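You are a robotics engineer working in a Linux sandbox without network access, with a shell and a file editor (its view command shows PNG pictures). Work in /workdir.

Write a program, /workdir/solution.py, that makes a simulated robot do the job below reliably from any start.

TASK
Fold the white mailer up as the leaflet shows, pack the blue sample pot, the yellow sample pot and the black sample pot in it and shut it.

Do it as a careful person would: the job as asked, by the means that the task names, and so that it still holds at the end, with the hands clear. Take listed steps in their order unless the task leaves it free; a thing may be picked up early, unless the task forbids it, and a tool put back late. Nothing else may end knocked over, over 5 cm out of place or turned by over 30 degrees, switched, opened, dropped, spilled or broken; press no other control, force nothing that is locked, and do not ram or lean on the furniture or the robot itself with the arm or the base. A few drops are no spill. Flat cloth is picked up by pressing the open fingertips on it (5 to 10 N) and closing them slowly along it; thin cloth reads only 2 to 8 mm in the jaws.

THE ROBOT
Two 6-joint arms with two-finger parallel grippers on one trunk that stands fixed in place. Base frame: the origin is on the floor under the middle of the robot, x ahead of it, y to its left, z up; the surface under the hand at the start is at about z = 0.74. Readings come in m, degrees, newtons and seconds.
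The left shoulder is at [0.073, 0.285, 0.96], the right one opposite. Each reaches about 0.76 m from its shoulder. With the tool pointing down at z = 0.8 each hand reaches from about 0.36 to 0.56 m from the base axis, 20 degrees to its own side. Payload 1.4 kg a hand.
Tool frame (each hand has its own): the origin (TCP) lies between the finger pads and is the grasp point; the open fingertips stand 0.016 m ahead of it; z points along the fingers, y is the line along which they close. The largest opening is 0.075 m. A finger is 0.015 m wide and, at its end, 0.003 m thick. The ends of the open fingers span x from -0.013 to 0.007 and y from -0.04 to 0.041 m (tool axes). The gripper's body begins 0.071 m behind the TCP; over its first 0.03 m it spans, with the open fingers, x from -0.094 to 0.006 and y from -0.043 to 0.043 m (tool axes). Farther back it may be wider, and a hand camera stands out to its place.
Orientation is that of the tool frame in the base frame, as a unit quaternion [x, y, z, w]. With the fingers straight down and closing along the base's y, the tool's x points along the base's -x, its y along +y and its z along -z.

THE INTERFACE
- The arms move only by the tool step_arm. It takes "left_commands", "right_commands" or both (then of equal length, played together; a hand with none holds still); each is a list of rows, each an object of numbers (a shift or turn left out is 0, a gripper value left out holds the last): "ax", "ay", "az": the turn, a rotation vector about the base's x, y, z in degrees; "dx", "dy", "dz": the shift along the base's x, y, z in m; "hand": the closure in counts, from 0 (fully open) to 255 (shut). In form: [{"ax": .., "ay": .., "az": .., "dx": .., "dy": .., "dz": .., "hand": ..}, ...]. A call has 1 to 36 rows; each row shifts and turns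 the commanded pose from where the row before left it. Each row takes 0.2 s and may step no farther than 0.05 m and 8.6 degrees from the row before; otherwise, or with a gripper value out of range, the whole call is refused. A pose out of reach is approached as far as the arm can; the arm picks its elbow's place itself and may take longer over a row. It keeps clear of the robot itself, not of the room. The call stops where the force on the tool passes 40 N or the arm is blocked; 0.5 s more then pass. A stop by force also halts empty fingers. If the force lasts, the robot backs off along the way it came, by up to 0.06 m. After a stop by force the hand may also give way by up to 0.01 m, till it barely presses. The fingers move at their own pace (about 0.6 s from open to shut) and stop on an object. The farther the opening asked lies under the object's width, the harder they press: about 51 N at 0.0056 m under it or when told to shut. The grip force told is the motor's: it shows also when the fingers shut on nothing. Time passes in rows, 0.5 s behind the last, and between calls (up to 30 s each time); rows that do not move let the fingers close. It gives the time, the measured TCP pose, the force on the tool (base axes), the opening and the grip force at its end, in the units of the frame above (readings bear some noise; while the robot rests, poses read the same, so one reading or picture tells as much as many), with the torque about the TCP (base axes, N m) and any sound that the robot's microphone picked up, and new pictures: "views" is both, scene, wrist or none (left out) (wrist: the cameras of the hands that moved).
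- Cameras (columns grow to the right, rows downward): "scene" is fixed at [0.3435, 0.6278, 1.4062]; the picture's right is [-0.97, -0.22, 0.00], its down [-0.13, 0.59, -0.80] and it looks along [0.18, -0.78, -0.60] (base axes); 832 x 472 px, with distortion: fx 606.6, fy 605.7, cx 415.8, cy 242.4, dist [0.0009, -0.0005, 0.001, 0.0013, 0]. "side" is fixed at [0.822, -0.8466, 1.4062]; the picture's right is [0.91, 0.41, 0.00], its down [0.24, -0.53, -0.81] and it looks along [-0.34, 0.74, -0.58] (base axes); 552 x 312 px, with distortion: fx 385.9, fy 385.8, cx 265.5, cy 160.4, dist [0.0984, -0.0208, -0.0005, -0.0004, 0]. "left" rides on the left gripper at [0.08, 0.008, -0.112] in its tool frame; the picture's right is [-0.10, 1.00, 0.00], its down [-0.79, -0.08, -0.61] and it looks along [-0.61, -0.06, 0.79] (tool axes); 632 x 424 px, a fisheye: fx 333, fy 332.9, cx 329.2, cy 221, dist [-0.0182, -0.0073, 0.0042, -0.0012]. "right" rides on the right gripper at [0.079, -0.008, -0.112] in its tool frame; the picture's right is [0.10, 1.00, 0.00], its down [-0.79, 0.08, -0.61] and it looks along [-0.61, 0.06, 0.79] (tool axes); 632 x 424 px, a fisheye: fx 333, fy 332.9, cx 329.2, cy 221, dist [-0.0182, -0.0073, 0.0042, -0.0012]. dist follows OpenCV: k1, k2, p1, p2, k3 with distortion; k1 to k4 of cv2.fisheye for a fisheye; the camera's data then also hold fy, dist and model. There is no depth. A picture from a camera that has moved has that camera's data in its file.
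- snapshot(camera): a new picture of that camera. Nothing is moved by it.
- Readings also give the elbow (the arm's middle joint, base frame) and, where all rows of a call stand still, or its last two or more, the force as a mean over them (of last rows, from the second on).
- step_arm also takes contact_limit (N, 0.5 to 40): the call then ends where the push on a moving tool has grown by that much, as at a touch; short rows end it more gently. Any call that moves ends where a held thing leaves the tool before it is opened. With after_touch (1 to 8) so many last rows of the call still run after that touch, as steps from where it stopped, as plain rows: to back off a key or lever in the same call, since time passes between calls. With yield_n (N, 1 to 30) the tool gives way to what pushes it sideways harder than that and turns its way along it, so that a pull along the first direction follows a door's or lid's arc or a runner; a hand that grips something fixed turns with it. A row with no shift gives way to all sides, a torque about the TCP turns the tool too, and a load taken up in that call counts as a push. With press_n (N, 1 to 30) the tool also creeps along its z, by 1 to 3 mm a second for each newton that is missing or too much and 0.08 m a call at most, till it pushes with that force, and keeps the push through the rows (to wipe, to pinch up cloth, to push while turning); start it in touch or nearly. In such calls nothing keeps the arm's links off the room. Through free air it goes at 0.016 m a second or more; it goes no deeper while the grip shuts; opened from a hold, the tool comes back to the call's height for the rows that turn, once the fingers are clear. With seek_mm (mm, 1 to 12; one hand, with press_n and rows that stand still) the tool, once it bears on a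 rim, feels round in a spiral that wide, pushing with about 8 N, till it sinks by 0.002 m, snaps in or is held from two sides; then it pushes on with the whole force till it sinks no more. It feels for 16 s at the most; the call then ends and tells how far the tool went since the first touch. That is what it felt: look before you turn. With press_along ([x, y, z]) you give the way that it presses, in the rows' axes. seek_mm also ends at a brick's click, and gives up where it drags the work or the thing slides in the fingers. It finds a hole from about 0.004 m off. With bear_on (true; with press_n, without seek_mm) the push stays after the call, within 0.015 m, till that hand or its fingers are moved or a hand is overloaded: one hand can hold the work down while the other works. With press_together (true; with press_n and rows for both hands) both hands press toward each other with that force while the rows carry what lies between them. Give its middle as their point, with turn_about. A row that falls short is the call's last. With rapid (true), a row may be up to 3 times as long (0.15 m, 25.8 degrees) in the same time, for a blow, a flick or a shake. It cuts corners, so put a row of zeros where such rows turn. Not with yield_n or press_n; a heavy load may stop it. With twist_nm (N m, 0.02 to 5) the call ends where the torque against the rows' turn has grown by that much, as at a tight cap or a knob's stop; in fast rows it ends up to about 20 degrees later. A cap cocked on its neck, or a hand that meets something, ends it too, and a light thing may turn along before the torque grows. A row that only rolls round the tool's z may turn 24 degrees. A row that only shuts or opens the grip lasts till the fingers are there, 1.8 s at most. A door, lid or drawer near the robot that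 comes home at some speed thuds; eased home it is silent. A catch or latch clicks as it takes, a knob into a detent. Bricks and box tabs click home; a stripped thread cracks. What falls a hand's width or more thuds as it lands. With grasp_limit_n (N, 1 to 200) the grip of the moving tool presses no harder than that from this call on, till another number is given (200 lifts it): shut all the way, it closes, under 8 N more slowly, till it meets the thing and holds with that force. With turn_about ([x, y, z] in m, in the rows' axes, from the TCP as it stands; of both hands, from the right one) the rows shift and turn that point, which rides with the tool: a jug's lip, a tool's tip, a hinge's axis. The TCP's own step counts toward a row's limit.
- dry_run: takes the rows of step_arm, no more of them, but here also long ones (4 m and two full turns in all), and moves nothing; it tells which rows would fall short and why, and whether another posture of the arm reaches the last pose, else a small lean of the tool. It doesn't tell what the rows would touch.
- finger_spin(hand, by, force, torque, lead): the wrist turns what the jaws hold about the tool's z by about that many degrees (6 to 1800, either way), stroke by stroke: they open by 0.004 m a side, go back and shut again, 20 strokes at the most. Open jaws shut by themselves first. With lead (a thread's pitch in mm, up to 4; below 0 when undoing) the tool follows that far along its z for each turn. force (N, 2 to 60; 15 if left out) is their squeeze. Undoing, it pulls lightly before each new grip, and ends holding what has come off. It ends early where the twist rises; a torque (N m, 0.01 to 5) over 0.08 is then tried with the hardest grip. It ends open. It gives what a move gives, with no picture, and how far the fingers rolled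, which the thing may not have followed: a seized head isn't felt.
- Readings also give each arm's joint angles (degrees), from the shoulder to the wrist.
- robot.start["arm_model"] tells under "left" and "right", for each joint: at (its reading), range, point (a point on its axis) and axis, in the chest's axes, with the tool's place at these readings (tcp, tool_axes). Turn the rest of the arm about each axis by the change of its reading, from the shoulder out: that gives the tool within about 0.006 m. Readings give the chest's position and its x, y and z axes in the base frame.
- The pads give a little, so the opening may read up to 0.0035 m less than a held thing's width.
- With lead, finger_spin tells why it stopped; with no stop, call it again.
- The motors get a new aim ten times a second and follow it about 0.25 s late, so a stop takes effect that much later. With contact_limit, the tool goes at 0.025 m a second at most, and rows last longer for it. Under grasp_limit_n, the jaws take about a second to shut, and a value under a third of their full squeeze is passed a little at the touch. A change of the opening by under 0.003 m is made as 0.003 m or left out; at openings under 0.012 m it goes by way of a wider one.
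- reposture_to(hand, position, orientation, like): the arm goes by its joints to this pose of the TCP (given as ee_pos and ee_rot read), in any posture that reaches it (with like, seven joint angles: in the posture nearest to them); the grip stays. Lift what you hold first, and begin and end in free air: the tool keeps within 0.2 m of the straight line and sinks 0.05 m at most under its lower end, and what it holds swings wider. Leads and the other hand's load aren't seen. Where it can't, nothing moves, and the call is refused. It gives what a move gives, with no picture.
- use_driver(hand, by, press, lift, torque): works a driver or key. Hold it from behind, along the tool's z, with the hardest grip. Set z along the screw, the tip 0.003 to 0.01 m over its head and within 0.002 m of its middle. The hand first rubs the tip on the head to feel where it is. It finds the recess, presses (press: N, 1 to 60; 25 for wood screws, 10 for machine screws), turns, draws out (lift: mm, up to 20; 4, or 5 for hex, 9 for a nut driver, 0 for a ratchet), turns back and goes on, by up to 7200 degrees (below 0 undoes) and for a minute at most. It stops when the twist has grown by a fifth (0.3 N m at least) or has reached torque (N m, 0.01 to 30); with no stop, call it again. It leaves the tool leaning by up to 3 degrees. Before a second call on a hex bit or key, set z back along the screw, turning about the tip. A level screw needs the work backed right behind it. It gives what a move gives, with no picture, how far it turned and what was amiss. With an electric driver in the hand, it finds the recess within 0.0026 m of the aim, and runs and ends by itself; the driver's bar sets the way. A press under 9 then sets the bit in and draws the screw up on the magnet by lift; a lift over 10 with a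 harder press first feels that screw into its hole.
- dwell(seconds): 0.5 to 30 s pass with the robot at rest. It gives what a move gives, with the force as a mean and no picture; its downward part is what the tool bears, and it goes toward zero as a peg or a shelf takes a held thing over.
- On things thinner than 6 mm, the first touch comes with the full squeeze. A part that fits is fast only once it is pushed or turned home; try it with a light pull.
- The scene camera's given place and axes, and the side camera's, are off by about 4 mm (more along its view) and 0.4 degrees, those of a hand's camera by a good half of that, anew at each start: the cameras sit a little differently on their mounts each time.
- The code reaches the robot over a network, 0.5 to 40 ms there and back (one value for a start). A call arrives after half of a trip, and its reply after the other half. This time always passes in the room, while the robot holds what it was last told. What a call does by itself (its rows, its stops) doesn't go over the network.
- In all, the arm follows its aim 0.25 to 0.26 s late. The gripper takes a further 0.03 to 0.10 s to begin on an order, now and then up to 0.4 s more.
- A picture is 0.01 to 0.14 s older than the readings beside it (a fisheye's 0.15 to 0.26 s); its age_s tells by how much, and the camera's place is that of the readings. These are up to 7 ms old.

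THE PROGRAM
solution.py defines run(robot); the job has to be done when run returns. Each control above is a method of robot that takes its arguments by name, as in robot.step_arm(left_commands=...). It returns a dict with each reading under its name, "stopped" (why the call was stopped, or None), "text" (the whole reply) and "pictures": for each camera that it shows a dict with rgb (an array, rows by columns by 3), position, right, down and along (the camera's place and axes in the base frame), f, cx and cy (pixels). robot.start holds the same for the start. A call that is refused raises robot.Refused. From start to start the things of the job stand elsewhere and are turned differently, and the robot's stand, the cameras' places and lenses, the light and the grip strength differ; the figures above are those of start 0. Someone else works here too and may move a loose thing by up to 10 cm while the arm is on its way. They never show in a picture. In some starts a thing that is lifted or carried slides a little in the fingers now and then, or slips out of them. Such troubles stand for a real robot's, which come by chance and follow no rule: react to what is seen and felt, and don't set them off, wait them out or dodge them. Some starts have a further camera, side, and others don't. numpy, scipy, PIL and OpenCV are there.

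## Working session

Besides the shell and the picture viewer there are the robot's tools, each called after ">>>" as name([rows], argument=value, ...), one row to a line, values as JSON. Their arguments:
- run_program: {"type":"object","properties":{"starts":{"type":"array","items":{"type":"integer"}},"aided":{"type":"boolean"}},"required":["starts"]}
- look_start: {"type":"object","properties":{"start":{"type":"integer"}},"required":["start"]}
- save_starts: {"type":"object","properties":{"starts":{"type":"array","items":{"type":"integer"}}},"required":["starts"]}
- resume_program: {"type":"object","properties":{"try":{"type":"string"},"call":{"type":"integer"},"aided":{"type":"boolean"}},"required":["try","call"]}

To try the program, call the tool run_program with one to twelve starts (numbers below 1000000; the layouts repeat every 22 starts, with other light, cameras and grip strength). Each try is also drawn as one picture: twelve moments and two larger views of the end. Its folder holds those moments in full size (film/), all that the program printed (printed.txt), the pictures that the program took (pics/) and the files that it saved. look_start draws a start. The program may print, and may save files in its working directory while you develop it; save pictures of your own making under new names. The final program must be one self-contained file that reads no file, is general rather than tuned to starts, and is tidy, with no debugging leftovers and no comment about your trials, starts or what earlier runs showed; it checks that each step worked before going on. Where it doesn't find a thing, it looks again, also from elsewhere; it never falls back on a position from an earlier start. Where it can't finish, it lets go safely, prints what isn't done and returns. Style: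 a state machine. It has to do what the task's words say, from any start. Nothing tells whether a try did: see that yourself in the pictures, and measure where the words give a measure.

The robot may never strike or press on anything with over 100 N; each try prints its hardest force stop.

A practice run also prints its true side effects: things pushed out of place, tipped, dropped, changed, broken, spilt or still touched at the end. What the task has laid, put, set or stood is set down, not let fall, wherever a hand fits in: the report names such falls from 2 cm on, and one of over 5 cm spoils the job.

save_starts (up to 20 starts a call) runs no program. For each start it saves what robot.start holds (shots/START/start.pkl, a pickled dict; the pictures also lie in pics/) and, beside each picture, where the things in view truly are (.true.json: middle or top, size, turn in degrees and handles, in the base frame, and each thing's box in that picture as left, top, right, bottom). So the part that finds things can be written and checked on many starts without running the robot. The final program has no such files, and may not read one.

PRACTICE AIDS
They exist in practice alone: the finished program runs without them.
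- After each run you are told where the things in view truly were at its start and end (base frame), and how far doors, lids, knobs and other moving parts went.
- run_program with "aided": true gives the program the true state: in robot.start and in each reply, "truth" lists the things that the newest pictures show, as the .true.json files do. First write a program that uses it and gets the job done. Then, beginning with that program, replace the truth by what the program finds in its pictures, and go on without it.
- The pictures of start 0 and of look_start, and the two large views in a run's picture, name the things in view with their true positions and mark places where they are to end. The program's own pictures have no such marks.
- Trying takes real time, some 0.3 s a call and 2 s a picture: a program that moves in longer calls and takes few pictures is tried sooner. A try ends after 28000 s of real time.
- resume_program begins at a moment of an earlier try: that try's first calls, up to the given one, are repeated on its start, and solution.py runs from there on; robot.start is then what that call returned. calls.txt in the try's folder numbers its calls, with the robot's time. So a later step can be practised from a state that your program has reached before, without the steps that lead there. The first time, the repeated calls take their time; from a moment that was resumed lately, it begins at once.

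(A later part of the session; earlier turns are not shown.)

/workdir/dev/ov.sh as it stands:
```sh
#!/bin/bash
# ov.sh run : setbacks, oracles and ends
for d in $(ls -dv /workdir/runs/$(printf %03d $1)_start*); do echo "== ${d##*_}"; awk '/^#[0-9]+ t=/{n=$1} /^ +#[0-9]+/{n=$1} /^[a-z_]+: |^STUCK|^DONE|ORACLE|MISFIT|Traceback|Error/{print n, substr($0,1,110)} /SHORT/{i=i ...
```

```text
truly, parts that move: white mailer left front ear turns from 90 (shut) to 0 (open) degrees: -0 at the start, -23.3 to 151 on the way, 89.5 at the end; white mailer left outer wall turns from 90 (shut) to 0 (open) degrees: 0 at the start, 0 to 90.4 on the way, 89.6 at the end; white mailer left wall top turns from 90 (shut) to 0 (open) degrees: 0 at the start, 0 to 98 on the way, 82.2 at the end; white mailer left inner wall turns from 90 (shut) to 0 (open) degrees: 0 at the start, 0 to 109.8 on the way, 97.1 at the end; white mailer front wall turns from 90 (shut) to 0 (open) degrees: 0 at the start, 0 to 146.4 on the way, 89.2 at the end; white mailer left back ear turns from 90 (shut) to 0 (open) degrees: 0 at the start, 0 to 153.9 on the way, 89.6 at the end; white mailer right front ear turns from 90 (shut) to 0 (open) degrees: -0 at the start, -23.3 to 147.7 on the way, 89.6 at the end; white mailer back wall turns from 90 (shut) to 0 (open) degrees: -0 at the start, -0.2 to 91.2 on the way, 91.2 at the end
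DONE #471 t=858 real=1320 end

start 110: the program ran to its end; ended at 862 s after 462 calls; force stops 1, the hardest at 40 N; side effects: none; picture: runs/115_start110/film.png
truly, at the start (base frame, m): white mailer middle [0.417, -0.103, 0.741], turned 61.0 degrees; blue sample pot middle [0.444, 0.148, 0.752], turned -98.0 degrees; white mailer inside top [0.414, -0.101, 0.743], turned 61.0 degrees; yellow sample pot middle [0.41, -0.456, 0.752], turned -54.0 degrees; black sample pot middle [0.498, -0.32, 0.752], turned -34.0 degrees; white mailer lid middle [0.255, -0.015, 0.741], turned to -0.0 degrees (shut 90.0, open 0.0); white mailer back wall middle [0.336, -0.058, 0.741], turned to -0.0 degrees (shut 90.0, open 0.0); white mailer right lid wing middle [0.305, 0.079, 0.741], turned to 0.0 degrees (shut 90.0, open 0.0); white mailer tuck flap middle [0.178, 0.027, 0.741], turned to -0.0 degrees (shut 90.0, open 0.0); white mailer right back ear middle [0.393, 0.044, 0.741], turned to 0.0 degrees (shut 90.0, open 0.0); white mailer left lid wing middle [0.204, -0.107, 0.741], turned to 0.0 degrees (shut 90.0, open 0.0); white mailer left back ear middle [0.281, -0.162, 0.741], turned to 0.0 degrees (shut 90.0, open 0.0); white mailer right outer wall middle [0.477, 0.007, 0.741], turned to 0.0 degrees (shut 90.0, open 0.0); white mailer right wall top middle [0.494, 0.038, 0.741], turned to 0.0 degrees (shut 90.0, open 0.0); white mailer left outer wall middle [0.358, -0.213, 0.741], turned to 0.0 degrees (shut 90.0, open 0.0); white mailer right inner wall middle [0.51, 0.068, 0.741], turned to 0.0 degrees (shut 90.0, open 0.0)
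truly, at the end (base frame, m): white mailer middle [0.443, 0.049, 0.741], turned -80.0 degrees; blue sample pot middle [0.454, 0.079, 0.755], turned -66.0 degrees; white mailer inside top [0.447, 0.05, 0.743], turned -80.0 degrees; yellow sample pot middle [0.466, 0.025, 0.755], turned -21.0 degrees; black sample pot middle [0.418, 0.045, 0.755], turned -21.0 degrees; white mailer left wall top middle [0.427, 0.138, 0.805], turned to 80.1 degrees (shut 90.0, open 0.0); white mailer left front ear middle [0.394, 0.132, 0.772], turned to 89.5 degrees (shut 90.0, open 0.0); white mailer left outer wall middle [0.427, 0.141, 0.773], turned to 89.6 degrees (shut 90.0, open 0.0); white mailer left inner wall middle [0.428, 0.134, 0.775], turned to 99.2 degrees (shut 90.0, open 0.0); white mailer left lid wing middle [0.43, 0.125, 0.779], turned to 103.2 degrees (shut 90.0, open 0.0); white mailer left back ear middle [0.46, 0.144, 0.771], turned to 89.6 degrees (shut 90.0, open 0.0); white mailer lid middle [0.444, 0.049, 0.802], turned to 91.1 degrees (shut 90.0, open 0.0); white mailer front wall middle [0.382, 0.038, 0.773], turned to 89.2 degrees (shut 90.0, open 0.0); white mailer tuck flap middle [0.385, 0.039, 0.772], turned to 88.5 degrees (shut 90.0, open 0.0); white mailer right front ear middle [0.425, -0.046, 0.772], turned to 89.5 degrees (shut 90.0, open 0.0); white mailer right wall top middle [0.459, -0.04, 0.805], turned to 81.7 degrees (shut 90.0, open 0.0)
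truly, parts that move: white mailer lid turns from 90 (shut) to 0 (open) degrees: -0 at the start, -0.8 to 91.1 on the way, 91.1 at the end; white mailer back wall turns from 90 (shut) to 0 (open) degrees: -0 at the start, -0.4 to 91.2 on the way, 91.2 at the end; white mailer right lid wing turns from 90 (shut) to 0 (open) degrees: 0 at the start, -1.6 to 172 on the way, 103.3 at the end; white mailer tuck flap turns from 90 (shut) to 0 (open) degrees: -0 at the start, -0 to 115.2 on the way, 88.5 at the end; white mailer right back ear turns from 90 (shut) to 0 (open) degrees: 0 at the start, 0 to 153.1 on the way, 89.6 at the end; white mailer left lid wing turns from 90 (shut) to 0 (open) degrees: 0 at the start, 0 to 172 on the way, 103.2 at the end; white mailer left back ear turns from 90 (shut) to 0 (open) degrees: 0 at the start, 0 to 153.6 on the way, 89.6 at the end; white mailer right outer wall turns from 90 (shut) to 0 (open) degrees: 0 at the start, 0 to 90.4 on the way, 89.6 at the end
DONE #462 t=862 real=1404 end

start 111: the program ran to its end; ended at 842 s after 463 calls; force stops 1, the hardest at 40 N; side effects: none; picture: runs/115_start111/film.png
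truly, at the start (base frame, m): white mailer middle [0.452, 0.123, 0.741], turned -71.0 degrees; blue sample pot middle [0.558, 0.372, 0.752], turned -11.0 degrees; white mailer inside top [0.456, 0.124, 0.743], turned -71.0 degrees; yellow sample pot middle [0.564, -0.135, 0.752], turned 113.0 degrees; black sample pot middle [0.472, -0.194, 0.752], turned -176.0 degrees; white mailer left front ear middle [0.326, 0.203, 0.741], turned to -0.0 degrees (shut 90.0, open 0.0); white mailer front wall middle [0.365, 0.092, 0.741], turned to 0.0 degrees (shut 90.0, open 0.0); white mailer left outer wall middle [0.41, 0.241, 0.741], turned to 0.0 degrees (shut 90.0, open 0.0); white mailer left wall top middle [0.399, 0.274, 0.741], turned to 0.0 degrees (shut 90.0, open 0.0); white mailer left inner wall middle [0.387, 0.306, 0.741], turned to 0.0 degrees (shut 90.0, open 0.0); white mailer right front ear middle [0.405, -0.018, 0.741], turned to -0.0 degrees (shut 90.0, open 0.0); white mailer left back ear middle [0.499, 0.264, 0.741], turned to 0.0 degrees (shut 90.0, open 0.0); white mailer back wall middle [0.54, 0.154, 0.741], turned to -0.0 degrees (shut 90.0, open 0.0); white mailer right outer wall middle [0.494, 0.005, 0.741], turned to 0.0 degrees (shut 90.0, open 0.0); white mailer right wall top middle [0.505, -0.028, 0.741], turned to 0.0 degrees (shut 90.0, open 0.0); white mailer right back ear middle [0.578, 0.043, 0.741], turned to 0.0 degrees (shut 90.0, open 0.0)
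truly, at the end (base frame, m): white mailer middle [0.44, 0.042, 0.741], turned -81.0 degrees; blue sample pot middle [0.452, 0.075, 0.755], turned -8.0 degrees; white mailer inside top [0.444, 0.043, 0.743], turned -81.0 degrees; yellow sample pot middle [0.465, 0.018, 0.755], turned 102.0 degrees; black sample pot middle [0.416, 0.037, 0.755], turned 179.0 degrees; white mailer left wall top middle [0.425, 0.131, 0.805], turned to 80.0 degrees (shut 90.0, open 0.0); white mailer left front ear middle [0.391, 0.125, 0.772], turned to 89.6 degrees (shut 90.0, open 0.0); white mailer left outer wall middle [0.425, 0.134, 0.773], turned to 89.6 degrees (shut 90.0, open 0.0); white mailer left inner wall middle [0.426, 0.127, 0.775], turned to 99.2 degrees (shut 90.0, open 0.0); white mailer left lid wing middle [0.428, 0.118, 0.779], turned to 103.2 degrees (shut 90.0, open 0.0); white mailer left back ear middle [0.458, 0.136, 0.771], turned to 89.6 degrees (shut 90.0, open 0.0); white mailer lid middle [0.44, 0.042, 0.802], turned to 91.1 degrees (shut 90.0, open 0.0); white mailer front wall middle [0.379, 0.032, 0.773], turned to 89.3 degrees (shut 90.0, open 0.0); white mailer tuck flap middle [0.382, 0.032, 0.772], turned to 88.5 degrees (shut 90.0, open 0.0); white mailer right front ear middle [0.421, -0.053, 0.772], turned to 89.5 degrees (shut 90.0, open 0.0); white mailer right wall top middle [0.455, -0.047, 0.805], turned to 81.2 degrees (shut 90.0, open 0.0)
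truly, parts that move: white mailer left front ear turns from 90 (shut) to 0 (open) degrees: -0 at the start, -27.7 to 151.6 on the way, 89.6 at the end; white mailer front wall turns from 90 (shut) to 0 (open) degrees: 0 at the start, 0 to 147.9 on the way, 89.3 at the end; white mailer left outer wall turns from 90 (shut) to 0 (open) degrees: 0 at the start, -0.5 to 90.4 on the way, 89.6 at the end; white mailer left wall top turns from 90 (shut) to 0 (open) degrees: 0 at the start, -0.1 to 99.1 on the way, 80 at the end; white mailer left inner wall turns from 90 (shut) to 0 (open) degrees: 0 at the start, 0 to 109.6 on the way, 99.2 at the end; white mailer right front ear turns from 90 (shut) to 0 (open) degrees: -0 at the start, -27.7 to 148.5 on the way, 89.5 at the end; white mailer left back ear turns from 90 (shut) to 0 (open) degrees: 0 at the start, 0 to 153.5 on the way, 89.6 at the end; white mailer back wall turns from 90 (shut) to 0 (open) degrees: -0 at the start, -0.3 to 91.2 on the way, 91.1 at the end
DONE #463 t=842 real=1363 end

start 112: the program ran to its end; ended at 870 s after 472 calls; force stops 0; side effects: none; picture: runs/115_start112/film.png
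truly, at the start (base frame, m): white mailer middle [0.322, 0.064, 0.741], turned -87.0 degrees; blue sample pot middle [0.557, 0.288, 0.752], turned 170.0 degrees; white mailer inside top [0.326, 0.065, 0.743], turned -87.0 degrees; yellow sample pot middle [0.468, -0.166, 0.752], turned -47.0 degrees; black sample pot middle [0.585, -0.104, 0.752], turned 18.0 degrees; white mailer left outer wall middle [0.315, 0.189, 0.741], turned to 0.0 degrees (shut 90.0, open 0.0); white mailer left wall top middle [0.313, 0.224, 0.741], turned to 0.0 degrees (shut 90.0, open 0.0); white mailer left front ear middle [0.224, 0.176, 0.741], turned to -0.0 degrees (shut 90.0, open 0.0); white mailer left inner wall middle [0.311, 0.258, 0.741], turned to 0.0 degrees (shut 90.0, open 0.0); white mailer left back ear middle [0.407, 0.187, 0.741], turned to 0.0 degrees (shut 90.0, open 0.0); white mailer front wall middle [0.23, 0.059, 0.741], turned to 0.0 degrees (shut 90.0, open 0.0); white mailer back wall middle [0.415, 0.07, 0.741], turned to -0.0 degrees (shut 90.0, open 0.0); white mailer left lid wing middle [0.501, 0.18, 0.741], turned to 0.0 degrees (shut 90.0, open 0.0); white mailer right front ear middle [0.237, -0.058, 0.741], turned to -0.0 degrees (shut 90.0, open 0.0); white mailer right outer wall middle [0.329, -0.06, 0.741], turned to 0.0 degrees (shut 90.0, open 0.0); white mailer lid middle [0.506, 0.075, 0.741], turned to -0.0 degrees (shut 90.0, open 0.0)
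truly, at the end (base frame, m): white mailer middle [0.443, 0.057, 0.741], turned -81.0 degrees; blue sample pot middle [0.457, 0.09, 0.755], turned -177.0 degrees; white mailer inside top [0.447, 0.058, 0.743], turned -81.0 degrees; yellow sample pot middle [0.463, 0.03, 0.755], turned -57.0 degrees; black sample pot middle [0.415, 0.054, 0.755], turned 8.0 degrees; white mailer left wall top middle [0.43, 0.146, 0.805], turned to 81.8 degrees (shut 90.0, open 0.0); white mailer left front ear middle [0.396, 0.141, 0.772], turned to 89.5 degrees (shut 90.0, open 0.0); white mailer left outer wall middle [0.429, 0.15, 0.773], turned to 89.6 degrees (shut 90.0, open 0.0); white mailer left inner wall middle [0.43, 0.143, 0.774], turned to 97.5 degrees (shut 90.0, open 0.0); white mailer left lid wing middle [0.432, 0.133, 0.779], turned to 103.2 degrees (shut 90.0, open 0.0); white mailer left back ear middle [0.463, 0.151, 0.771], turned to 89.6 degrees (shut 90.0, open 0.0); white mailer lid middle [0.444, 0.057, 0.802], turned to 91.0 degrees (shut 90.0, open 0.0); white mailer front wall middle [0.382, 0.048, 0.773], turned to 89.2 degrees (shut 90.0, open 0.0); white mailer tuck flap middle [0.385, 0.048, 0.772], turned to 88.6 degrees (shut 90.0, open 0.0); white mailer right front ear middle [0.423, -0.037, 0.772], turned to 89.5 degrees (shut 90.0, open 0.0); white mailer right wall top middle [0.457, -0.032, 0.805], turned to 81.3 degrees (shut 90.0, open 0.0)
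truly, parts that move: white mailer left outer wall turns from 90 (shut) to 0 (open) degrees: 0 at the start, 0 to 90.4 on the way, 89.6 at the end; white mailer left wall top turns from 90 (shut) to 0 (open) degrees: 0 at the start, -0.1 to 98.3 on the way, 81.8 at the end; white mailer left front ear turns from 90 (shut) to 0 (open) degrees: -0 at the start, -22.6 to 151.9 on the way, 89.5 at the end; white mailer left inner wall turns from 90 (shut) to 0 (open) degrees: 0 at the start, 0 to 111 on the way, 97.5 at the end; white mailer left back ear turns from 90 (shut) to 0 (open) degrees: 0 at the start, 0 to 153.7 on the way, 89.6 at the end; white mailer front wall turns from 90 (shut) to 0 (open) degrees: 0 at the start, 0 to 146.2 on the way, 89.2 at the end; white mailer back wall turns from 90 (shut) to 0 (open) degrees: -0 at the start, -0.4 to 91.2 on the way, 91.2 at the end; white mailer left lid wing turns from 90 (shut) to 0 (open) degrees: 0 at the start, -0.1 to 172 on the way, 103.2 at the end
DONE #472 t=870 real=1322 end

start 113: the program ran to its end; ended at 884 s after 486 calls; force stops 0; side effects: none; picture: runs/115_start113/film.png
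truly, at the start (base frame, m): white mailer middle [0.448, -0.006, 0.741], turned -110.0 degrees; blue sample pot middle [0.449, 0.297, 0.752], turned 18.0 degrees; white mailer inside top [0.452, -0.007, 0.743], turned -110.0 degrees; yellow sample pot middle [0.303, -0.274, 0.752], turned -103.0 degrees; black sample pot middle [0.512, -0.209, 0.752], turned 41.0 degrees; white mailer right front ear middle [0.322, -0.085, 0.741], turned to -0.0 degrees (shut 90.0, open 0.0); white mailer right wall top middle [0.393, -0.156, 0.741], turned to 0.0 degrees (shut 90.0, open 0.0); white mailer right inner wall middle [0.381, -0.188, 0.741], turned to 0.0 degrees (shut 90.0, open 0.0); white mailer right outer wall middle [0.405, -0.123, 0.741], turned to 0.0 degrees (shut 90.0, open 0.0); white mailer left front ear middle [0.403, 0.136, 0.741], turned to -0.0 degrees (shut 90.0, open 0.0); white mailer front wall middle [0.361, 0.026, 0.741], turned to 0.0 degrees (shut 90.0, open 0.0); white mailer right back ear middle [0.494, -0.148, 0.741], turned to 0.0 degrees (shut 90.0, open 0.0); white mailer left outer wall middle [0.491, 0.111, 0.741], turned to 0.0 degrees (shut 90.0, open 0.0); white mailer left wall top middle [0.503, 0.144, 0.741], turned to 0.0 degrees (shut 90.0, open 0.0); white mailer left inner wall middle [0.515, 0.176, 0.741], turned to 0.0 degrees (shut 90.0, open 0.0); white mailer back wall middle [0.536, -0.038, 0.741], turned to -0.0 degrees (shut 90.0, open 0.0)
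truly, at the end (base frame, m): white mailer middle [0.434, 0.044, 0.741], turned -81.0 degrees; yellow sample pot middle [0.454, 0.013, 0.755], turned -100.0 degrees; black sample pot middle [0.409, 0.035, 0.755], turned 40.0 degrees; white mailer left wall top middle [0.42, 0.133, 0.805], turned to 82.1 degrees (shut 90.0, open 0.0); white mailer left outer wall middle [0.419, 0.136, 0.773], turned to 89.6 degrees (shut 90.0, open 0.0); white mailer left inner wall middle [0.421, 0.129, 0.774], turned to 97.2 degrees (shut 90.0, open 0.0); white mailer left lid wing middle [0.422, 0.119, 0.779], turned to 103.3 degrees (shut 90.0, open 0.0); white mailer left back ear middle [0.453, 0.138, 0.771], turned to 89.6 degrees (shut 90.0, open 0.0); white mailer lid middle [0.434, 0.044, 0.802], turned to 91.1 degrees (shut 90.0, open 0.0); white mailer front wall middle [0.373, 0.034, 0.773], turned to 89.2 degrees (shut 90.0, open 0.0); white mailer tuck flap middle [0.376, 0.034, 0.772], turned to 88.5 degrees (shut 90.0, open 0.0); white mailer right front ear middle [0.414, -0.051, 0.772], turned to 89.5 degrees (shut 90.0, open 0.0); white mailer right wall top middle [0.448, -0.046, 0.805], turned to 80.6 degrees (shut 90.0, open 0.0); white mailer right outer wall middle [0.449, -0.049, 0.773], turned to 89.6 degrees (shut 90.0, open 0.0); white mailer right inner wall middle [0.448, -0.042, 0.775], turned to 98.7 degrees (shut 90.0, open 0.0); white mailer back wall middle [0.494, 0.053, 0.773], turned to 91.2 degrees (shut 90.0, open 0.0)
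truly, parts that move: white mailer right front ear turns from 90 (shut) to 0 (open) degrees: -0 at the start, -25 to 151.5 on the way, 89.5 at the end; white mailer right wall top turns from 90 (shut) to 0 (open) degrees: 0 at the start, 0 to 98.1 on the way, 80.6 at the end; white mailer right inner wall turns from 90 (shut) to 0 (open) degrees: 0 at the start, -0.1 to 110.1 on the way, 98.7 at the end; white mailer right outer wall turns from 90 (shut) to 0 (open) degrees: 0 at the start, 0 to 90.4 on the way, 89.6 at the end; white mailer left front ear turns from 90 (shut) to 0 (open) degrees: -0 at the start, -25 to 151.3 on the way, 89.6 at the end; white mailer front wall turns from 90 (shut) to 0 (open) degrees: 0 at the start, 0 to 147 on the way, 89.2 at the end; white mailer right back ear turns from 90 (shut) to 0 (open) degrees: 0 at the start, 0 to 153.4 on the way, 89.6 at the end; white mailer left outer wall turns from 90 (shut) to 0 (open) degrees: 0 at the start, 0 to 90.4 on the way, 89.6 at the end
DONE #486 t=884 real=1430 end

start 114: the program ran to its end; ended at 867 s after 474 calls; force stops 0; side effects: none; picture: runs/115_start114/film.png
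truly, at the start (base frame, m): white mailer middle [0.427, -0.021, 0.741], turned -105.0 degrees; blue sample pot middle [0.575, 0.373, 0.752], turned 164.0 degrees; white mailer inside top [0.431, -0.022, 0.743], turned -105.0 degrees; yellow sample pot middle [0.455, -0.353, 0.752], turned 140.0 degrees; black sample pot middle [0.515, -0.263, 0.752], turned 137.0 degrees; white mailer left front ear middle [0.369, 0.116, 0.741], turned to -0.0 degrees (shut 90.0, open 0.0); white mailer front wall middle [0.338, 0.003, 0.741], turned to 0.0 degrees (shut 90.0, open 0.0); white mailer left outer wall middle [0.459, 0.1, 0.741], turned to 0.0 degrees (shut 90.0, open 0.0); white mailer left wall top middle [0.468, 0.133, 0.741], turned to 0.0 degrees (shut 90.0, open 0.0); white mailer left inner wall middle [0.477, 0.166, 0.741], turned to 0.0 degrees (shut 90.0, open 0.0); white mailer right front ear middle [0.308, -0.111, 0.741], turned to -0.0 degrees (shut 90.0, open 0.0); white mailer left back ear middle [0.546, 0.069, 0.741], turned to 0.0 degrees (shut 90.0, open 0.0); white mailer back wall middle [0.517, -0.045, 0.741], turned to -0.0 degrees (shut 90.0, open 0.0); white mailer right outer wall middle [0.395, -0.142, 0.741], turned to 0.0 degrees (shut 90.0, open 0.0); white mailer right wall top middle [0.386, -0.176, 0.741], turned to 0.0 degrees (shut 90.0, open 0.0); white mailer right back ear middle [0.486, -0.158, 0.741], turned to 0.0 degrees (shut 90.0, open 0.0)
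truly, at the end (base frame, m): white mailer middle [0.447, 0.067, 0.741], turned -79.0 degrees; blue sample pot middle [0.456, 0.099, 0.755], turned 170.0 degrees; white mailer inside top [0.451, 0.068, 0.743], turned -79.0 degrees; yellow sample pot middle [0.465, 0.043, 0.755], turned 158.0 degrees; black sample pot middle [0.42, 0.061, 0.755], turned 146.0 degrees; white mailer left wall top middle [0.43, 0.156, 0.805], turned to 81.1 degrees (shut 90.0, open 0.0); white mailer left front ear middle [0.396, 0.149, 0.772], turned to 89.5 degrees (shut 90.0, open 0.0); white mailer left outer wall middle [0.43, 0.159, 0.773], turned to 89.6 degrees (shut 90.0, open 0.0); white mailer left inner wall middle [0.431, 0.152, 0.775], turned to 98.1 degrees (shut 90.0, open 0.0); white mailer left lid wing middle [0.433, 0.142, 0.779], turned to 103.2 degrees (shut 90.0, open 0.0); white mailer left back ear middle [0.463, 0.162, 0.771], turned to 89.6 degrees (shut 90.0, open 0.0); white mailer lid middle [0.447, 0.067, 0.802], turned to 91.1 degrees (shut 90.0, open 0.0); white mailer front wall middle [0.386, 0.056, 0.773], turned to 89.2 degrees (shut 90.0, open 0.0); white mailer tuck flap middle [0.389, 0.056, 0.772], turned to 88.5 degrees (shut 90.0, open 0.0); white mailer right wall top middle [0.463, -0.022, 0.805], turned to 81.7 degrees (shut 90.0, open 0.0); white mailer back wall middle [0.506, 0.078, 0.773], turned to 91.1 degrees (shut 90.0, open 0.0)
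truly, parts that move: white mailer left front ear turns from 90 (shut) to 0 (open) degrees: -0 at the start, -25.6 to 150.8 on the way, 89.5 at the end; white mailer front wall turns from 90 (shut) to 0 (open) degrees: 0 at the start, 0 to 147.3 on the way, 89.2 at the end; white mailer left outer wall turns from 90 (shut) to 0 (open) degrees: 0 at the start, 0 to 90.4 on the way, 89.6 at the end; white mailer left wall top turns from 90 (shut) to 0 (open) degrees: 0 at the start, 0 to 97 on the way, 81.1 at the end; white mailer left inner wall turns from 90 (shut) to 0 (open) degrees: 0 at the start, 0 to 101.8 on the way, 98.1 at the end; white mailer right front ear turns from 90 (shut) to 0 (open) degrees: -0 at the start, -25.5 to 148.5 on the way, 89.5 at the end; white mailer left back ear turns from 90 (shut) to 0 (open) degrees: 0 at the start, 0 to 153.5 on the way, 89.6 at the end; white mailer back wall turns from 90 (shut) to 0 (open) degrees: -0 at the start, -0.4 to 91.2 on the way, 91.1 at the end
DONE #474 t=867 real=1311 end

start 115: the program ran to its end; ended at 882 s after 491 calls; force stops 0; side effects: none; picture: runs/115_start115/film.png
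truly, at the start (base frame, m): white mailer middle [0.441, 0.146, 0.741], turned 99.0 degrees; blue sample pot middle [0.616, 0.36, 0.752], turned 133.0 degrees; white mailer inside top [0.437, 0.145, 0.743], turned 99.0 degrees; yellow sample pot middle [0.573, -0.091, 0.752], turned -118.0 degrees; black sample pot middle [0.513, -0.16, 0.752], turned 1.0 degrees; white mailer right back ear middle [0.332, 0.247, 0.741], turned to 0.0 degrees (shut 90.0, open 0.0); white mailer right lid wing middle [0.242, 0.221, 0.741], turned to 0.0 degrees (shut 90.0, open 0.0); white mailer right outer wall middle [0.422, 0.269, 0.741], turned to 0.0 degrees (shut 90.0, open 0.0); white mailer back wall middle [0.349, 0.131, 0.741], turned to -0.0 degrees (shut 90.0, open 0.0); white mailer right wall top middle [0.416, 0.304, 0.741], turned to 0.0 degrees (shut 90.0, open 0.0); white mailer right inner wall middle [0.411, 0.337, 0.741], turned to 0.0 degrees (shut 90.0, open 0.0); white mailer lid middle [0.259, 0.117, 0.741], turned to -0.0 degrees (shut 90.0, open 0.0); white mailer right front ear middle [0.513, 0.276, 0.741], turned to -0.0 degrees (shut 90.0, open 0.0); white mailer tuck flap middle [0.172, 0.103, 0.741], turned to -0.0 degrees (shut 90.0, open 0.0); white mailer front wall middle [0.533, 0.16, 0.741], turned to 0.0 degrees (shut 90.0, open 0.0); white mailer left back ear middle [0.369, 0.015, 0.741], turned to 0.0 degrees (shut 90.0, open 0.0)
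truly, at the end (base frame, m): white mailer middle [0.456, 0.063, 0.741], turned -81.0 degrees; blue sample pot middle [0.47, 0.095, 0.755], turned 140.0 degrees; white mailer inside top [0.46, 0.064, 0.743], turned -81.0 degrees; yellow sample pot middle [0.474, 0.037, 0.755], turned -133.0 degrees; black sample pot middle [0.428, 0.057, 0.755], turned 1.0 degrees; white mailer left wall top middle [0.441, 0.152, 0.805], turned to 80.2 degrees (shut 90.0, open 0.0); white mailer left front ear middle [0.407, 0.147, 0.772], turned to 89.5 degrees (shut 90.0, open 0.0); white mailer left outer wall middle [0.44, 0.156, 0.773], turned to 89.6 degrees (shut 90.0, open 0.0); white mailer left inner wall middle [0.442, 0.149, 0.775], turned to 99.0 degrees (shut 90.0, open 0.0); white mailer left lid wing middle [0.443, 0.139, 0.779], turned to 103.3 degrees (shut 90.0, open 0.0); white mailer left back ear middle [0.474, 0.158, 0.771], turned to 89.6 degrees (shut 90.0, open 0.0); white mailer lid middle [0.456, 0.063, 0.802], turned to 91.0 degrees (shut 90.0, open 0.0); white mailer front wall middle [0.395, 0.053, 0.773], turned to 89.2 degrees (shut 90.0, open 0.0); white mailer tuck flap middle [0.398, 0.054, 0.772], turned to 88.6 degrees (shut 90.0, open 0.0); white mailer right front ear middle [0.436, -0.031, 0.772], turned to 89.5 degrees (shut 90.0, open 0.0); white mailer right wall top middle [0.47, -0.026, 0.805], turned to 80.6 degrees (shut 90.0, open 0.0)
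truly, parts that move: white mailer right back ear turns from 90 (shut) to 0 (open) degrees: 0 at the start, 0 to 153.2 on the way, 89.6 at the end; white mailer right lid wing turns from 90 (shut) to 0 (open) degrees: 0 at the start, 0 to 172 on the way, 103.3 at the end; white mailer right outer wall turns from 90 (shut) to 0 (open) degrees: 0 at the start, 0 to 90.4 on the way, 89.6 at the end; white mailer back wall turns from 90 (shut) to 0 (open) degrees: -0 at the start, -0.5 to 91.2 on the way, 91.2 at the end; white mailer right wall top turns from 90 (shut) to 0 (open) degrees: 0 at the start, -0.2 to 98.3 on the way, 80.6 at the end; white mailer right inner wall turns from 90 (shut) to 0 (open) degrees: 0 at the start, 0 to 106.4 on the way, 98.6 at the end; white mailer lid turns from 90 (shut) to 0 (open) degrees: -0 at the start, -1.2 to 91 on the way, 91 at the end; white mailer right front ear turns from 90 (shut) to 0 (open) degrees: -0 at the start, -27.8 to 148 on the way, 89.5 at the end
DONE #491 t=882 real=1430 end

start 116: the program ran to its end; ended at 875 s after 478 calls; force stops 0; side effects: none; picture: runs/115_start116/film.png
truly, at the start (base frame, m): white mailer middle [0.449, -0.068, 0.741], turned -14.0 degrees; blue sample pot middle [0.325, 0.289, 0.752], turned 78.0 degrees; white mailer inside top [0.45, -0.064, 0.743], turned -14.0 degrees; yellow sample pot middle [0.414, -0.277, 0.752], turned 77.0 degrees; black sample pot middle [0.347, -0.359, 0.752], turned -148.0 degrees; white mailer left front ear middle [0.313, -0.128, 0.741], turned to -0.0 degrees (shut 90.0, open 0.0); white mailer front wall middle [0.427, -0.158, 0.741], turned to 0.0 degrees (shut 90.0, open 0.0); white mailer left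 back ear middle [0.358, 0.05, 0.741], turned to 0.0 degrees (shut 90.0, open 0.0); white mailer left inner wall middle [0.261, -0.02, 0.741], turned to 0.0 degrees (shut 90.0, open 0.0); white mailer left outer wall middle [0.328, -0.037, 0.741], turned to 0.0 degrees (shut 90.0, open 0.0); white mailer left wall top middle [0.294, -0.029, 0.741], turned to 0.0 degrees (shut 90.0, open 0.0); white mailer left lid wing middle [0.392, 0.138, 0.741], turned to 0.0 degrees (shut 90.0, open 0.0); white mailer right front ear middle [0.541, -0.185, 0.741], turned to -0.0 degrees (shut 90.0, open 0.0); white mailer back wall middle [0.472, 0.023, 0.741], turned to -0.0 degrees (shut 90.0, open 0.0); white mailer right outer wall middle [0.57, -0.098, 0.741], turned to 0.0 degrees (shut 90.0, open 0.0); white mailer lid middle [0.494, 0.111, 0.741], turned to -0.0 degrees (shut 90.0, open 0.0)
truly, at the end (base frame, m): white mailer middle [0.449, 0.041, 0.741], turned -81.0 degrees; blue sample pot middle [0.468, 0.071, 0.755], turned 90.0 degrees; white mailer inside top [0.453, 0.042, 0.743], turned -81.0 degrees; yellow sample pot middle [0.475, 0.017, 0.755], turned 81.0 degrees; black sample pot middle [0.426, 0.038, 0.755], turned -122.0 degrees; white mailer left wall top middle [0.435, 0.13, 0.805], turned to 80.1 degrees (shut 90.0, open 0.0); white mailer left front ear middle [0.401, 0.125, 0.772], turned to 89.5 degrees (shut 90.0, open 0.0); white mailer left outer wall middle [0.435, 0.133, 0.773], turned to 89.6 degrees (shut 90.0, open 0.0); white mailer left inner wall middle [0.436, 0.126, 0.775], turned to 99.1 degrees (shut 90.0, open 0.0); white mailer left lid wing middle [0.438, 0.117, 0.779], turned to 103.2 degrees (shut 90.0, open 0.0); white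 mailer left back ear middle [0.468, 0.135, 0.771], turned to 89.6 degrees (shut 90.0, open 0.0); white mailer lid middle [0.45, 0.041, 0.802], turned to 91.1 degrees (shut 90.0, open 0.0); white mailer front wall middle [0.388, 0.031, 0.773], turned to 89.3 degrees (shut 90.0, open 0.0); white mailer tuck flap middle [0.391, 0.032, 0.772], turned to 88.5 degrees (shut 90.0, open 0.0); white mailer right front ear middle [0.429, -0.053, 0.772], turned to 89.5 degrees (shut 90.0, open 0.0); white mailer right wall top middle [0.463, -0.048, 0.805], turned to 80.7 degrees (shut 90.0, open 0.0)
truly, parts that move: white mailer left front ear turns from 90 (shut) to 0 (open) degrees: -0 at the start, -27.3 to 149 on the way, 89.5 at the end; white mailer front wall turns from 90 (shut) to 0 (open) degrees: 0 at the start, 0 to 147.8 on the way, 89.3 at the end; white mailer left back ear turns from 90 (shut) to 0 (open) degrees: 0 at the start, 0 to 153.7 on the way, 89.6 at the end; white mailer left inner wall turns from 90 (shut) to 0 (open) degrees: 0 at the start, -0.1 to 109.5 on the way, 99.1 at the end; white mailer left outer wall turns from 90 (shut) to 0 (open) degrees: 0 at the start, 0 to 90.4 on the way, 89.6 at the end; white mailer left wall top turns from 90 (shut) to 0 (open) degrees: 0 at the start, -0.1 to 98.2 on the way, 80.1 at the end; white mailer left lid wing turns from 90 (shut) to 0 (open) degrees: 0 at the start, 0 to 172 on the way, 103.2 at the end; white mailer right front ear turns from 90 (shut) to 0 (open) degrees: -0 at the start, -27.3 to 147.6 on the way, 89.5 at the end
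DONE #478 t=876 real=1396 end

start 117: the program ran to its end; ended at 891 s after 479 calls; force stops 0; side effects: none; picture: runs/115_start117/film.png
truly, at the start (base frame, m): white mailer middle [0.431, 0.142, 0.741], turned -103.0 degrees; blue sample pot middle [0.529, 0.451, 0.752], turned 55.0 degrees; white mailer inside top [0.435, 0.141, 0.743], turned -103.0 degrees; yellow sample pot middle [0.501, -0.094, 0.752], turned 172.0 degrees; black sample pot middle [0.678, -0.238, 0.752], turned -1.0 degrees; white mailer front wall middle [0.341, 0.163, 0.741], turned to 0.0 degrees (shut 90.0, open 0.0); white mailer left front ear middle [0.369, 0.277, 0.741], turned to -0.0 degrees (shut 90.0, open 0.0); white mailer left outer wall middle [0.46, 0.263, 0.741], turned to 0.0 degrees (shut 90.0, open 0.0); white mailer left wall top middle [0.468, 0.297, 0.741], turned to 0.0 degrees (shut 90.0, open 0.0); white mailer right front ear middle [0.315, 0.049, 0.741], turned to -0.0 degrees (shut 90.0, open 0.0); white mailer left inner wall middle [0.476, 0.331, 0.741], turned to 0.0 degrees (shut 90.0, open 0.0); white mailer right outer wall middle [0.402, 0.02, 0.741], turned to 0.0 degrees (shut 90.0, open 0.0); white mailer left back ear middle [0.547, 0.235, 0.741], turned to 0.0 degrees (shut 90.0, open 0.0); white mailer back wall middle [0.522, 0.12, 0.741], turned to -0.0 degrees (shut 90.0, open 0.0); white mailer right wall top middle [0.394, -0.014, 0.741], turned to 0.0 degrees (shut 90.0, open 0.0); white mailer right inner wall middle [0.386, -0.047, 0.741], turned to 0.0 degrees (shut 90.0, open 0.0)
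truly, at the end (base frame, m): white mailer middle [0.453, 0.059, 0.741], turned -81.0 degrees; blue sample pot middle [0.467, 0.09, 0.755], turned 49.0 degrees; white mailer inside top [0.457, 0.059, 0.743], turned -81.0 degrees; black sample pot middle [0.427, 0.054, 0.755], turned 2.0 degrees; white mailer left wall top middle [0.439, 0.148, 0.805], turned to 80.0 degrees (shut 90.0, open 0.0); white mailer left front ear middle [0.405, 0.142, 0.772], turned to 89.5 degrees (shut 90.0, open 0.0); white mailer left outer wall middle [0.438, 0.151, 0.773], turned to 89.6 degrees (shut 90.0, open 0.0); white mailer left inner wall middle [0.439, 0.144, 0.775], turned to 99.2 degrees (shut 90.0, open 0.0); white mailer left lid wing middle [0.441, 0.134, 0.779], turned to 103.3 degrees (shut 90.0, open 0.0); white mailer left back ear middle [0.472, 0.153, 0.771], turned to 89.6 degrees (shut 90.0, open 0.0); white mailer lid middle [0.453, 0.059, 0.802], turned to 91.0 degrees (shut 90.0, open 0.0); white mailer front wall middle [0.392, 0.049, 0.773], turned to 89.2 degrees (shut 90.0, open 0.0); white mailer tuck flap middle [0.395, 0.049, 0.772], turned to 88.6 degrees (shut 90.0, open 0.0); white mailer right wall top middle [0.467, -0.03, 0.805], turned to 81.3 degrees (shut 90.0, open 0.0); white mailer right outer wall middle [0.467, -0.034, 0.773], turned to 89.6 degrees (shut 90.0, open 0.0); white mailer right inner wall middle [0.466, -0.027, 0.775], turned to 97.9 degrees (shut 90.0, open 0.0)
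truly, parts that move: white mailer front wall turns from 90 (shut) to 0 (open) degrees: 0 at the start, 0 to 148.7 on the way, 89.2 at the end; white mailer left front ear turns from 90 (shut) to 0 (open) degrees: -0 at the start, -28.7 to 151.8 on the way, 89.5 at the end; white mailer left outer wall turns from 90 (shut) to 0 (open) degrees: 0 at the start, 0 to 90.4 on the way, 89.6 at the end; white mailer left wall top turns from 90 (shut) to 0 (open) degrees: 0 at the start, -0.1 to 98 on the way, 80 at the end; white mailer right front ear turns from 90 (shut) to 0 (open) degrees: -0 at the start, -28.7 to 148.3 on the way, 89.5 at the end; white mailer left inner wall turns from 90 (shut) to 0 (open) degrees: 0 at the start, -0.1 to 109.6 on the way, 99.2 at the end; white mailer right outer wall turns from 90 (shut) to 0 (open) degrees: 0 at the start, 0 to 90.4 on the way, 89.6 at the end; white mailer left back ear turns from 90 (shut) to 0 (open) degrees: 0 at the start, 0 to 154.2 on the way, 89.6 at the end
DONE #479 t=891 real=1351 end

start 118: the program ran to its end; ended at 939 s after 518 calls; force stops 1, the hardest at 40 N; side effects: none; picture: runs/115_start118/film.png
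truly, at the start (base frame, m): white mailer middle [0.543, 0.158, 0.741], turned 87.0 degrees; blue sample pot middle [0.393, 0.35, 0.752], turned 178.0 degrees; white mailer inside top [0.539, 0.158, 0.743], turned 87.0 degrees; yellow sample pot middle [0.659, -0.275, 0.752], turned 171.0 degrees; black sample pot middle [0.451, -0.215, 0.752], turned -127.0 degrees; white mailer tuck flap middle [0.271, 0.171, 0.741], turned to -0.0 degrees (shut 90.0, open 0.0); white mailer lid middle [0.358, 0.167, 0.741], turned to -0.0 degrees (shut 90.0, open 0.0); white mailer left lid wing middle [0.353, 0.061, 0.741], turned to 0.0 degrees (shut 90.0, open 0.0); white mailer right lid wing middle [0.362, 0.272, 0.741], turned to 0.0 degrees (shut 90.0, open 0.0); white mailer back wall middle [0.45, 0.162, 0.741], turned to -0.0 degrees (shut 90.0, open 0.0); white mailer left back ear middle [0.446, 0.045, 0.741], turned to 0.0 degrees (shut 90.0, open 0.0); white mailer right back ear middle [0.456, 0.28, 0.741], turned to 0.0 degrees (shut 90.0, open 0.0); white mailer left outer wall middle [0.537, 0.033, 0.741], turned to 0.0 degrees (shut 90.0, open 0.0); white mailer right outer wall middle [0.548, 0.283, 0.741], turned to 0.0 degrees (shut 90.0, open 0.0); white mailer left wall top middle [0.535, -0.002, 0.741], turned to 0.0 degrees (shut 90.0, open 0.0); white mailer right wall top middle [0.55, 0.318, 0.741], turned to 0.0 degrees (shut 90.0, open 0.0)
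truly, at the end (base frame, m): white mailer middle [0.457, 0.062, 0.741], turned -81.0 degrees; blue sample pot middle [0.473, 0.091, 0.755], turned -177.0 degrees; white mailer inside top [0.461, 0.062, 0.743], turned -81.0 degrees; yellow sample pot middle [0.474, 0.036, 0.755], turned 177.0 degrees; black sample pot middle [0.426, 0.053, 0.755], turned -125.0 degrees; white mailer left wall top middle [0.443, 0.151, 0.805], turned to 79.4 degrees (shut 90.0, open 0.0); white mailer left front ear middle [0.409, 0.145, 0.772], turned to 89.6 degrees (shut 90.0, open 0.0); white mailer left outer wall middle [0.442, 0.154, 0.773], turned to 89.7 degrees (shut 90.0, open 0.0); white mailer left inner wall middle [0.444, 0.147, 0.775], turned to 99.8 degrees (shut 90.0, open 0.0); white mailer left lid wing middle [0.445, 0.137, 0.779], turned to 103.2 degrees (shut 90.0, open 0.0); white mailer left back ear middle [0.476, 0.156, 0.771], turned to 89.6 degrees (shut 90.0, open 0.0); white mailer lid middle [0.458, 0.062, 0.802], turned to 91.1 degrees (shut 90.0, open 0.0); white mailer right front ear middle [0.438, -0.033, 0.772], turned to 89.5 degrees (shut 90.0, open 0.0); white mailer front wall middle [0.396, 0.052, 0.773], turned to 89.2 degrees (shut 90.0, open 0.0); white mailer tuck flap middle [0.399, 0.052, 0.772], turned to 88.5 degrees (shut 90.0, open 0.0); white mailer right wall top middle [0.472, -0.027, 0.805], turned to 81.7 degrees (shut 90.0, open 0.0)
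truly, parts that move: white mailer tuck flap turns from 90 (shut) to 0 (open) degrees: -0 at the start, -0 to 115.2 on the way, 88.5 at the end; white mailer lid turns from 90 (shut) to 0 (open) degrees: -0 at the start, -1.8 to 91.1 on the way, 91.1 at the end; white mailer left lid wing turns from 90 (shut) to 0 (open) degrees: 0 at the start, 0 to 172 on the way, 103.2 at the end; white mailer right lid wing turns from 90 (shut) to 0 (open) degrees: 0 at the start, -1.9 to 172 on the way, 103.3 at the end; white mailer back wall turns from 90 (shut) to 0 (open) degrees: -0 at the start, -0.4 to 91.2 on the way, 91.2 at the end; white mailer left back ear turns from 90 (shut) to 0 (open) degrees: 0 at the start, 0 to 153.9 on the way, 89.6 at the end; white mailer right back ear turns from 90 (shut) to 0 (open) degrees: 0 at the start, 0 to 153.2 on the way, 89.6 at the end; white mailer left outer wall turns from 90 (shut) to 0 (open) degrees: 0 at the start, -0.2 to 90.4 on the way, 89.7 at the end
DONE #518 t=939 real=1481 end
```

```bash
cd /workdir; dev/ov.sh 115 2>&1 | cut -c1-200 | grep -v 'MISFIT.*W' | head -70; sed -n 60,110p dev/hooks.py
```

```text
== start102
#199   MISFIT lfe 1/-12 
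#374 pack_pots: the blue pot is not in the jaws
#507 DONE
== start105
#523 DONE
== start107
#471 DONE
== start110
#141 raise_front_wall: stopped in row 5 (right hand): the force on the tool passed its limit at 40 N (the readings 
#181   MISFIT rfe 1/-11 
#329   MISFIT low 54/38 
#462 DONE
== start111
#115 turn_blank: stopped in row 10 (right hand): the force on the tool passed its limit at 40 N (the readings are f
#179   MISFIT rfe 1/-12 
#463 DONE
== start112
#472 DONE
== start113
#486 DONE
== start114
#474 DONE
== start115
#85 clear_pots: the pot slipped out
#222   MISFIT lfe 1/-12 
    x5
#491 DONE
== start116
#342   MISFIT low 54/38 
#478 DONE
== start117
#198   MISFIT lfe 2/-12 rfe 0/-12 
#206   MISFIT lfe 1/-12 
    x4
#239   MISFIT lfe 0/-12 
#479 DONE
== start118
#130 turn_blank: stopped in row 4 (right hand): the force on the tool passed its limit at 40 N (the readings are fr
#239   MISFIT lfe 0/-12 
#247   MISFIT rfe 1/-12 
#250   MISFIT rfe 0/-12 
    x3
#518 DONE
    M=_truth(s.bot.robot); d=e.pose.inv()@s.mailer.pose; m=s.mailer; _D['shots'][-1].update(fit=(m.pose.p,m.pose.R,m.angles),doubts=a[0] if a else None,gauge=_D['gauge'] and (_D['gauge'].p,_D['gauge'].R))
    o=f'  #{s.bot.robot.n} look {_f([*m.pose.p[:2],m.pose.yaw])} moved{_f([*d.p[:2],d.yaw])} sup {support(P,m)[0]:.2f}'
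    ks=[h for h in HINGES if a and a[0] and h in a[0] or M and abs(M.angles[h]-m.angles[h])>5]
    if M: o+=f' err{_pose(M,s)}'
    print(o,' '.join(f'{_ab(h)} {m.angles[h]:.0f}'+(f'/{M.angles[h]:.0f}' if M else '') for h in ks))
    if M and _D['gauge']:
        bad={h:M.angles[h] for h in HINGES if abs(M.angles[h]-m.angles[h])>(5 if a and a[0] and h in a[0] else 12) and s.bot.robot.T.get(h,{'n':-9})['n']>=s.bot.robot.n-2}
        er=_pose(M,s); far=np.hypot(*er[:2])>5 or abs(er[2])>2.5
        show=[f'{_ab(h)} {m.angles[h]:.0f}/{a:.0f}' for h,a in bad.items() if not(h.endswith(('inner wall','wall top')) and a>60)]
        if show or far: print('  ORACLE' if ORACLE else '  MISFIT',*show,f'pose{er}'*int(far))
        if (bad or far) and ORACLE: s.expect(bad,_D['gauge']@M.pose if far else None)
    return P
@_w(Job,'find_pots')
def _(old,s):
    old(s); T=s.bot.robot.T; G=_D['gauge'] or Frame()
    print(f'  #{s.bot.robot.n} pots far',s.table.far,*[f'{c}{_f(p)}'+(f'err{_f(p-(G@(np.array(T[c+" sample pot"]["centre"])*1000))[:2])}' if c+' sample pot' in T else '') for c,p in s.pots.items()])
@_w(Bot,'anchor')
def _(old,s,h):
    old(s,h); print(f'  #{s.robot.n} anchor',h,'refused'*(h in s.adrift))
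@_w(Arm,'learn')
def _(old,s,H,c,r):
    old(s,H,c,r); _D.setdefault('cal',[]).append(f'{np.linalg.norm(c[:3]):.0f}/{np.degrees(np.linalg.norm(c[3:])):.1f}')
def _state(name):
    @_w(Job,name)
    def _(old,s):
        r=s.bot.robot; s.bot.robot=None; s.visits[s.state,s.hand]-=1; _D['states'][r.n]=_pk.dumps(_flat((s.__dict__,_D['gauge']))); s.bot.robot=r; s.visits[s.state,s.hand]+=1
        print(f'#{r.n} t={r.t:.0f} real={_time.time()-_D["t0"]:.0f} == {name} {s.hand}')
        if name in STOP: raise KeyboardInterrupt
        n=old(s)
        if name=='survey': _D['gauge']=None
        if name=='calibrate':
            print('  cal',*_D.pop('cal',[])); M=_truth(r)
            if M: _D['gauge']=s.box@M.pose.inv(); print('  gauge',_f((s.box.p-M.pose.p)[:2]))
        return n
def _flat(o):
    if isinstance(o,(Frame,Mailer,Table,Bot,Arm)): return {'__c':type(o).__name__,'d':_flat(o.__dict__)}
    if type(o) is dict: return {k:_flat(v) for k,v in o.items() if k not in('pictures','truth')}
    if type(o) in(list,tuple): return type(o)(map(_flat,o))
    return o
def _fat(o):
    if type(o) is dict and '__c' in o: x=object.__new__(globals()[o['__c']]); x.__dict__.update(_fat(o['d'])); return x
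    if type(o) is dict: return {k:_fat(v) for k,v in o.items()}
    if type(o) in(list,tuple): return type(o)(map(_fat,o))
    return o
_names=list(Job.__dict__); 
for _n in _names[_names.index('survey'):]:
    if callable(Job.__dict__[_n]) and not _n.startswith('_'): _state(_n)
def run(robot):
    so=_sys.stdout; _sys.stdout=open('log.txt','w',buffering=1); _D['t0']=_time.time()
    global RESUME
    if RESUME:
```

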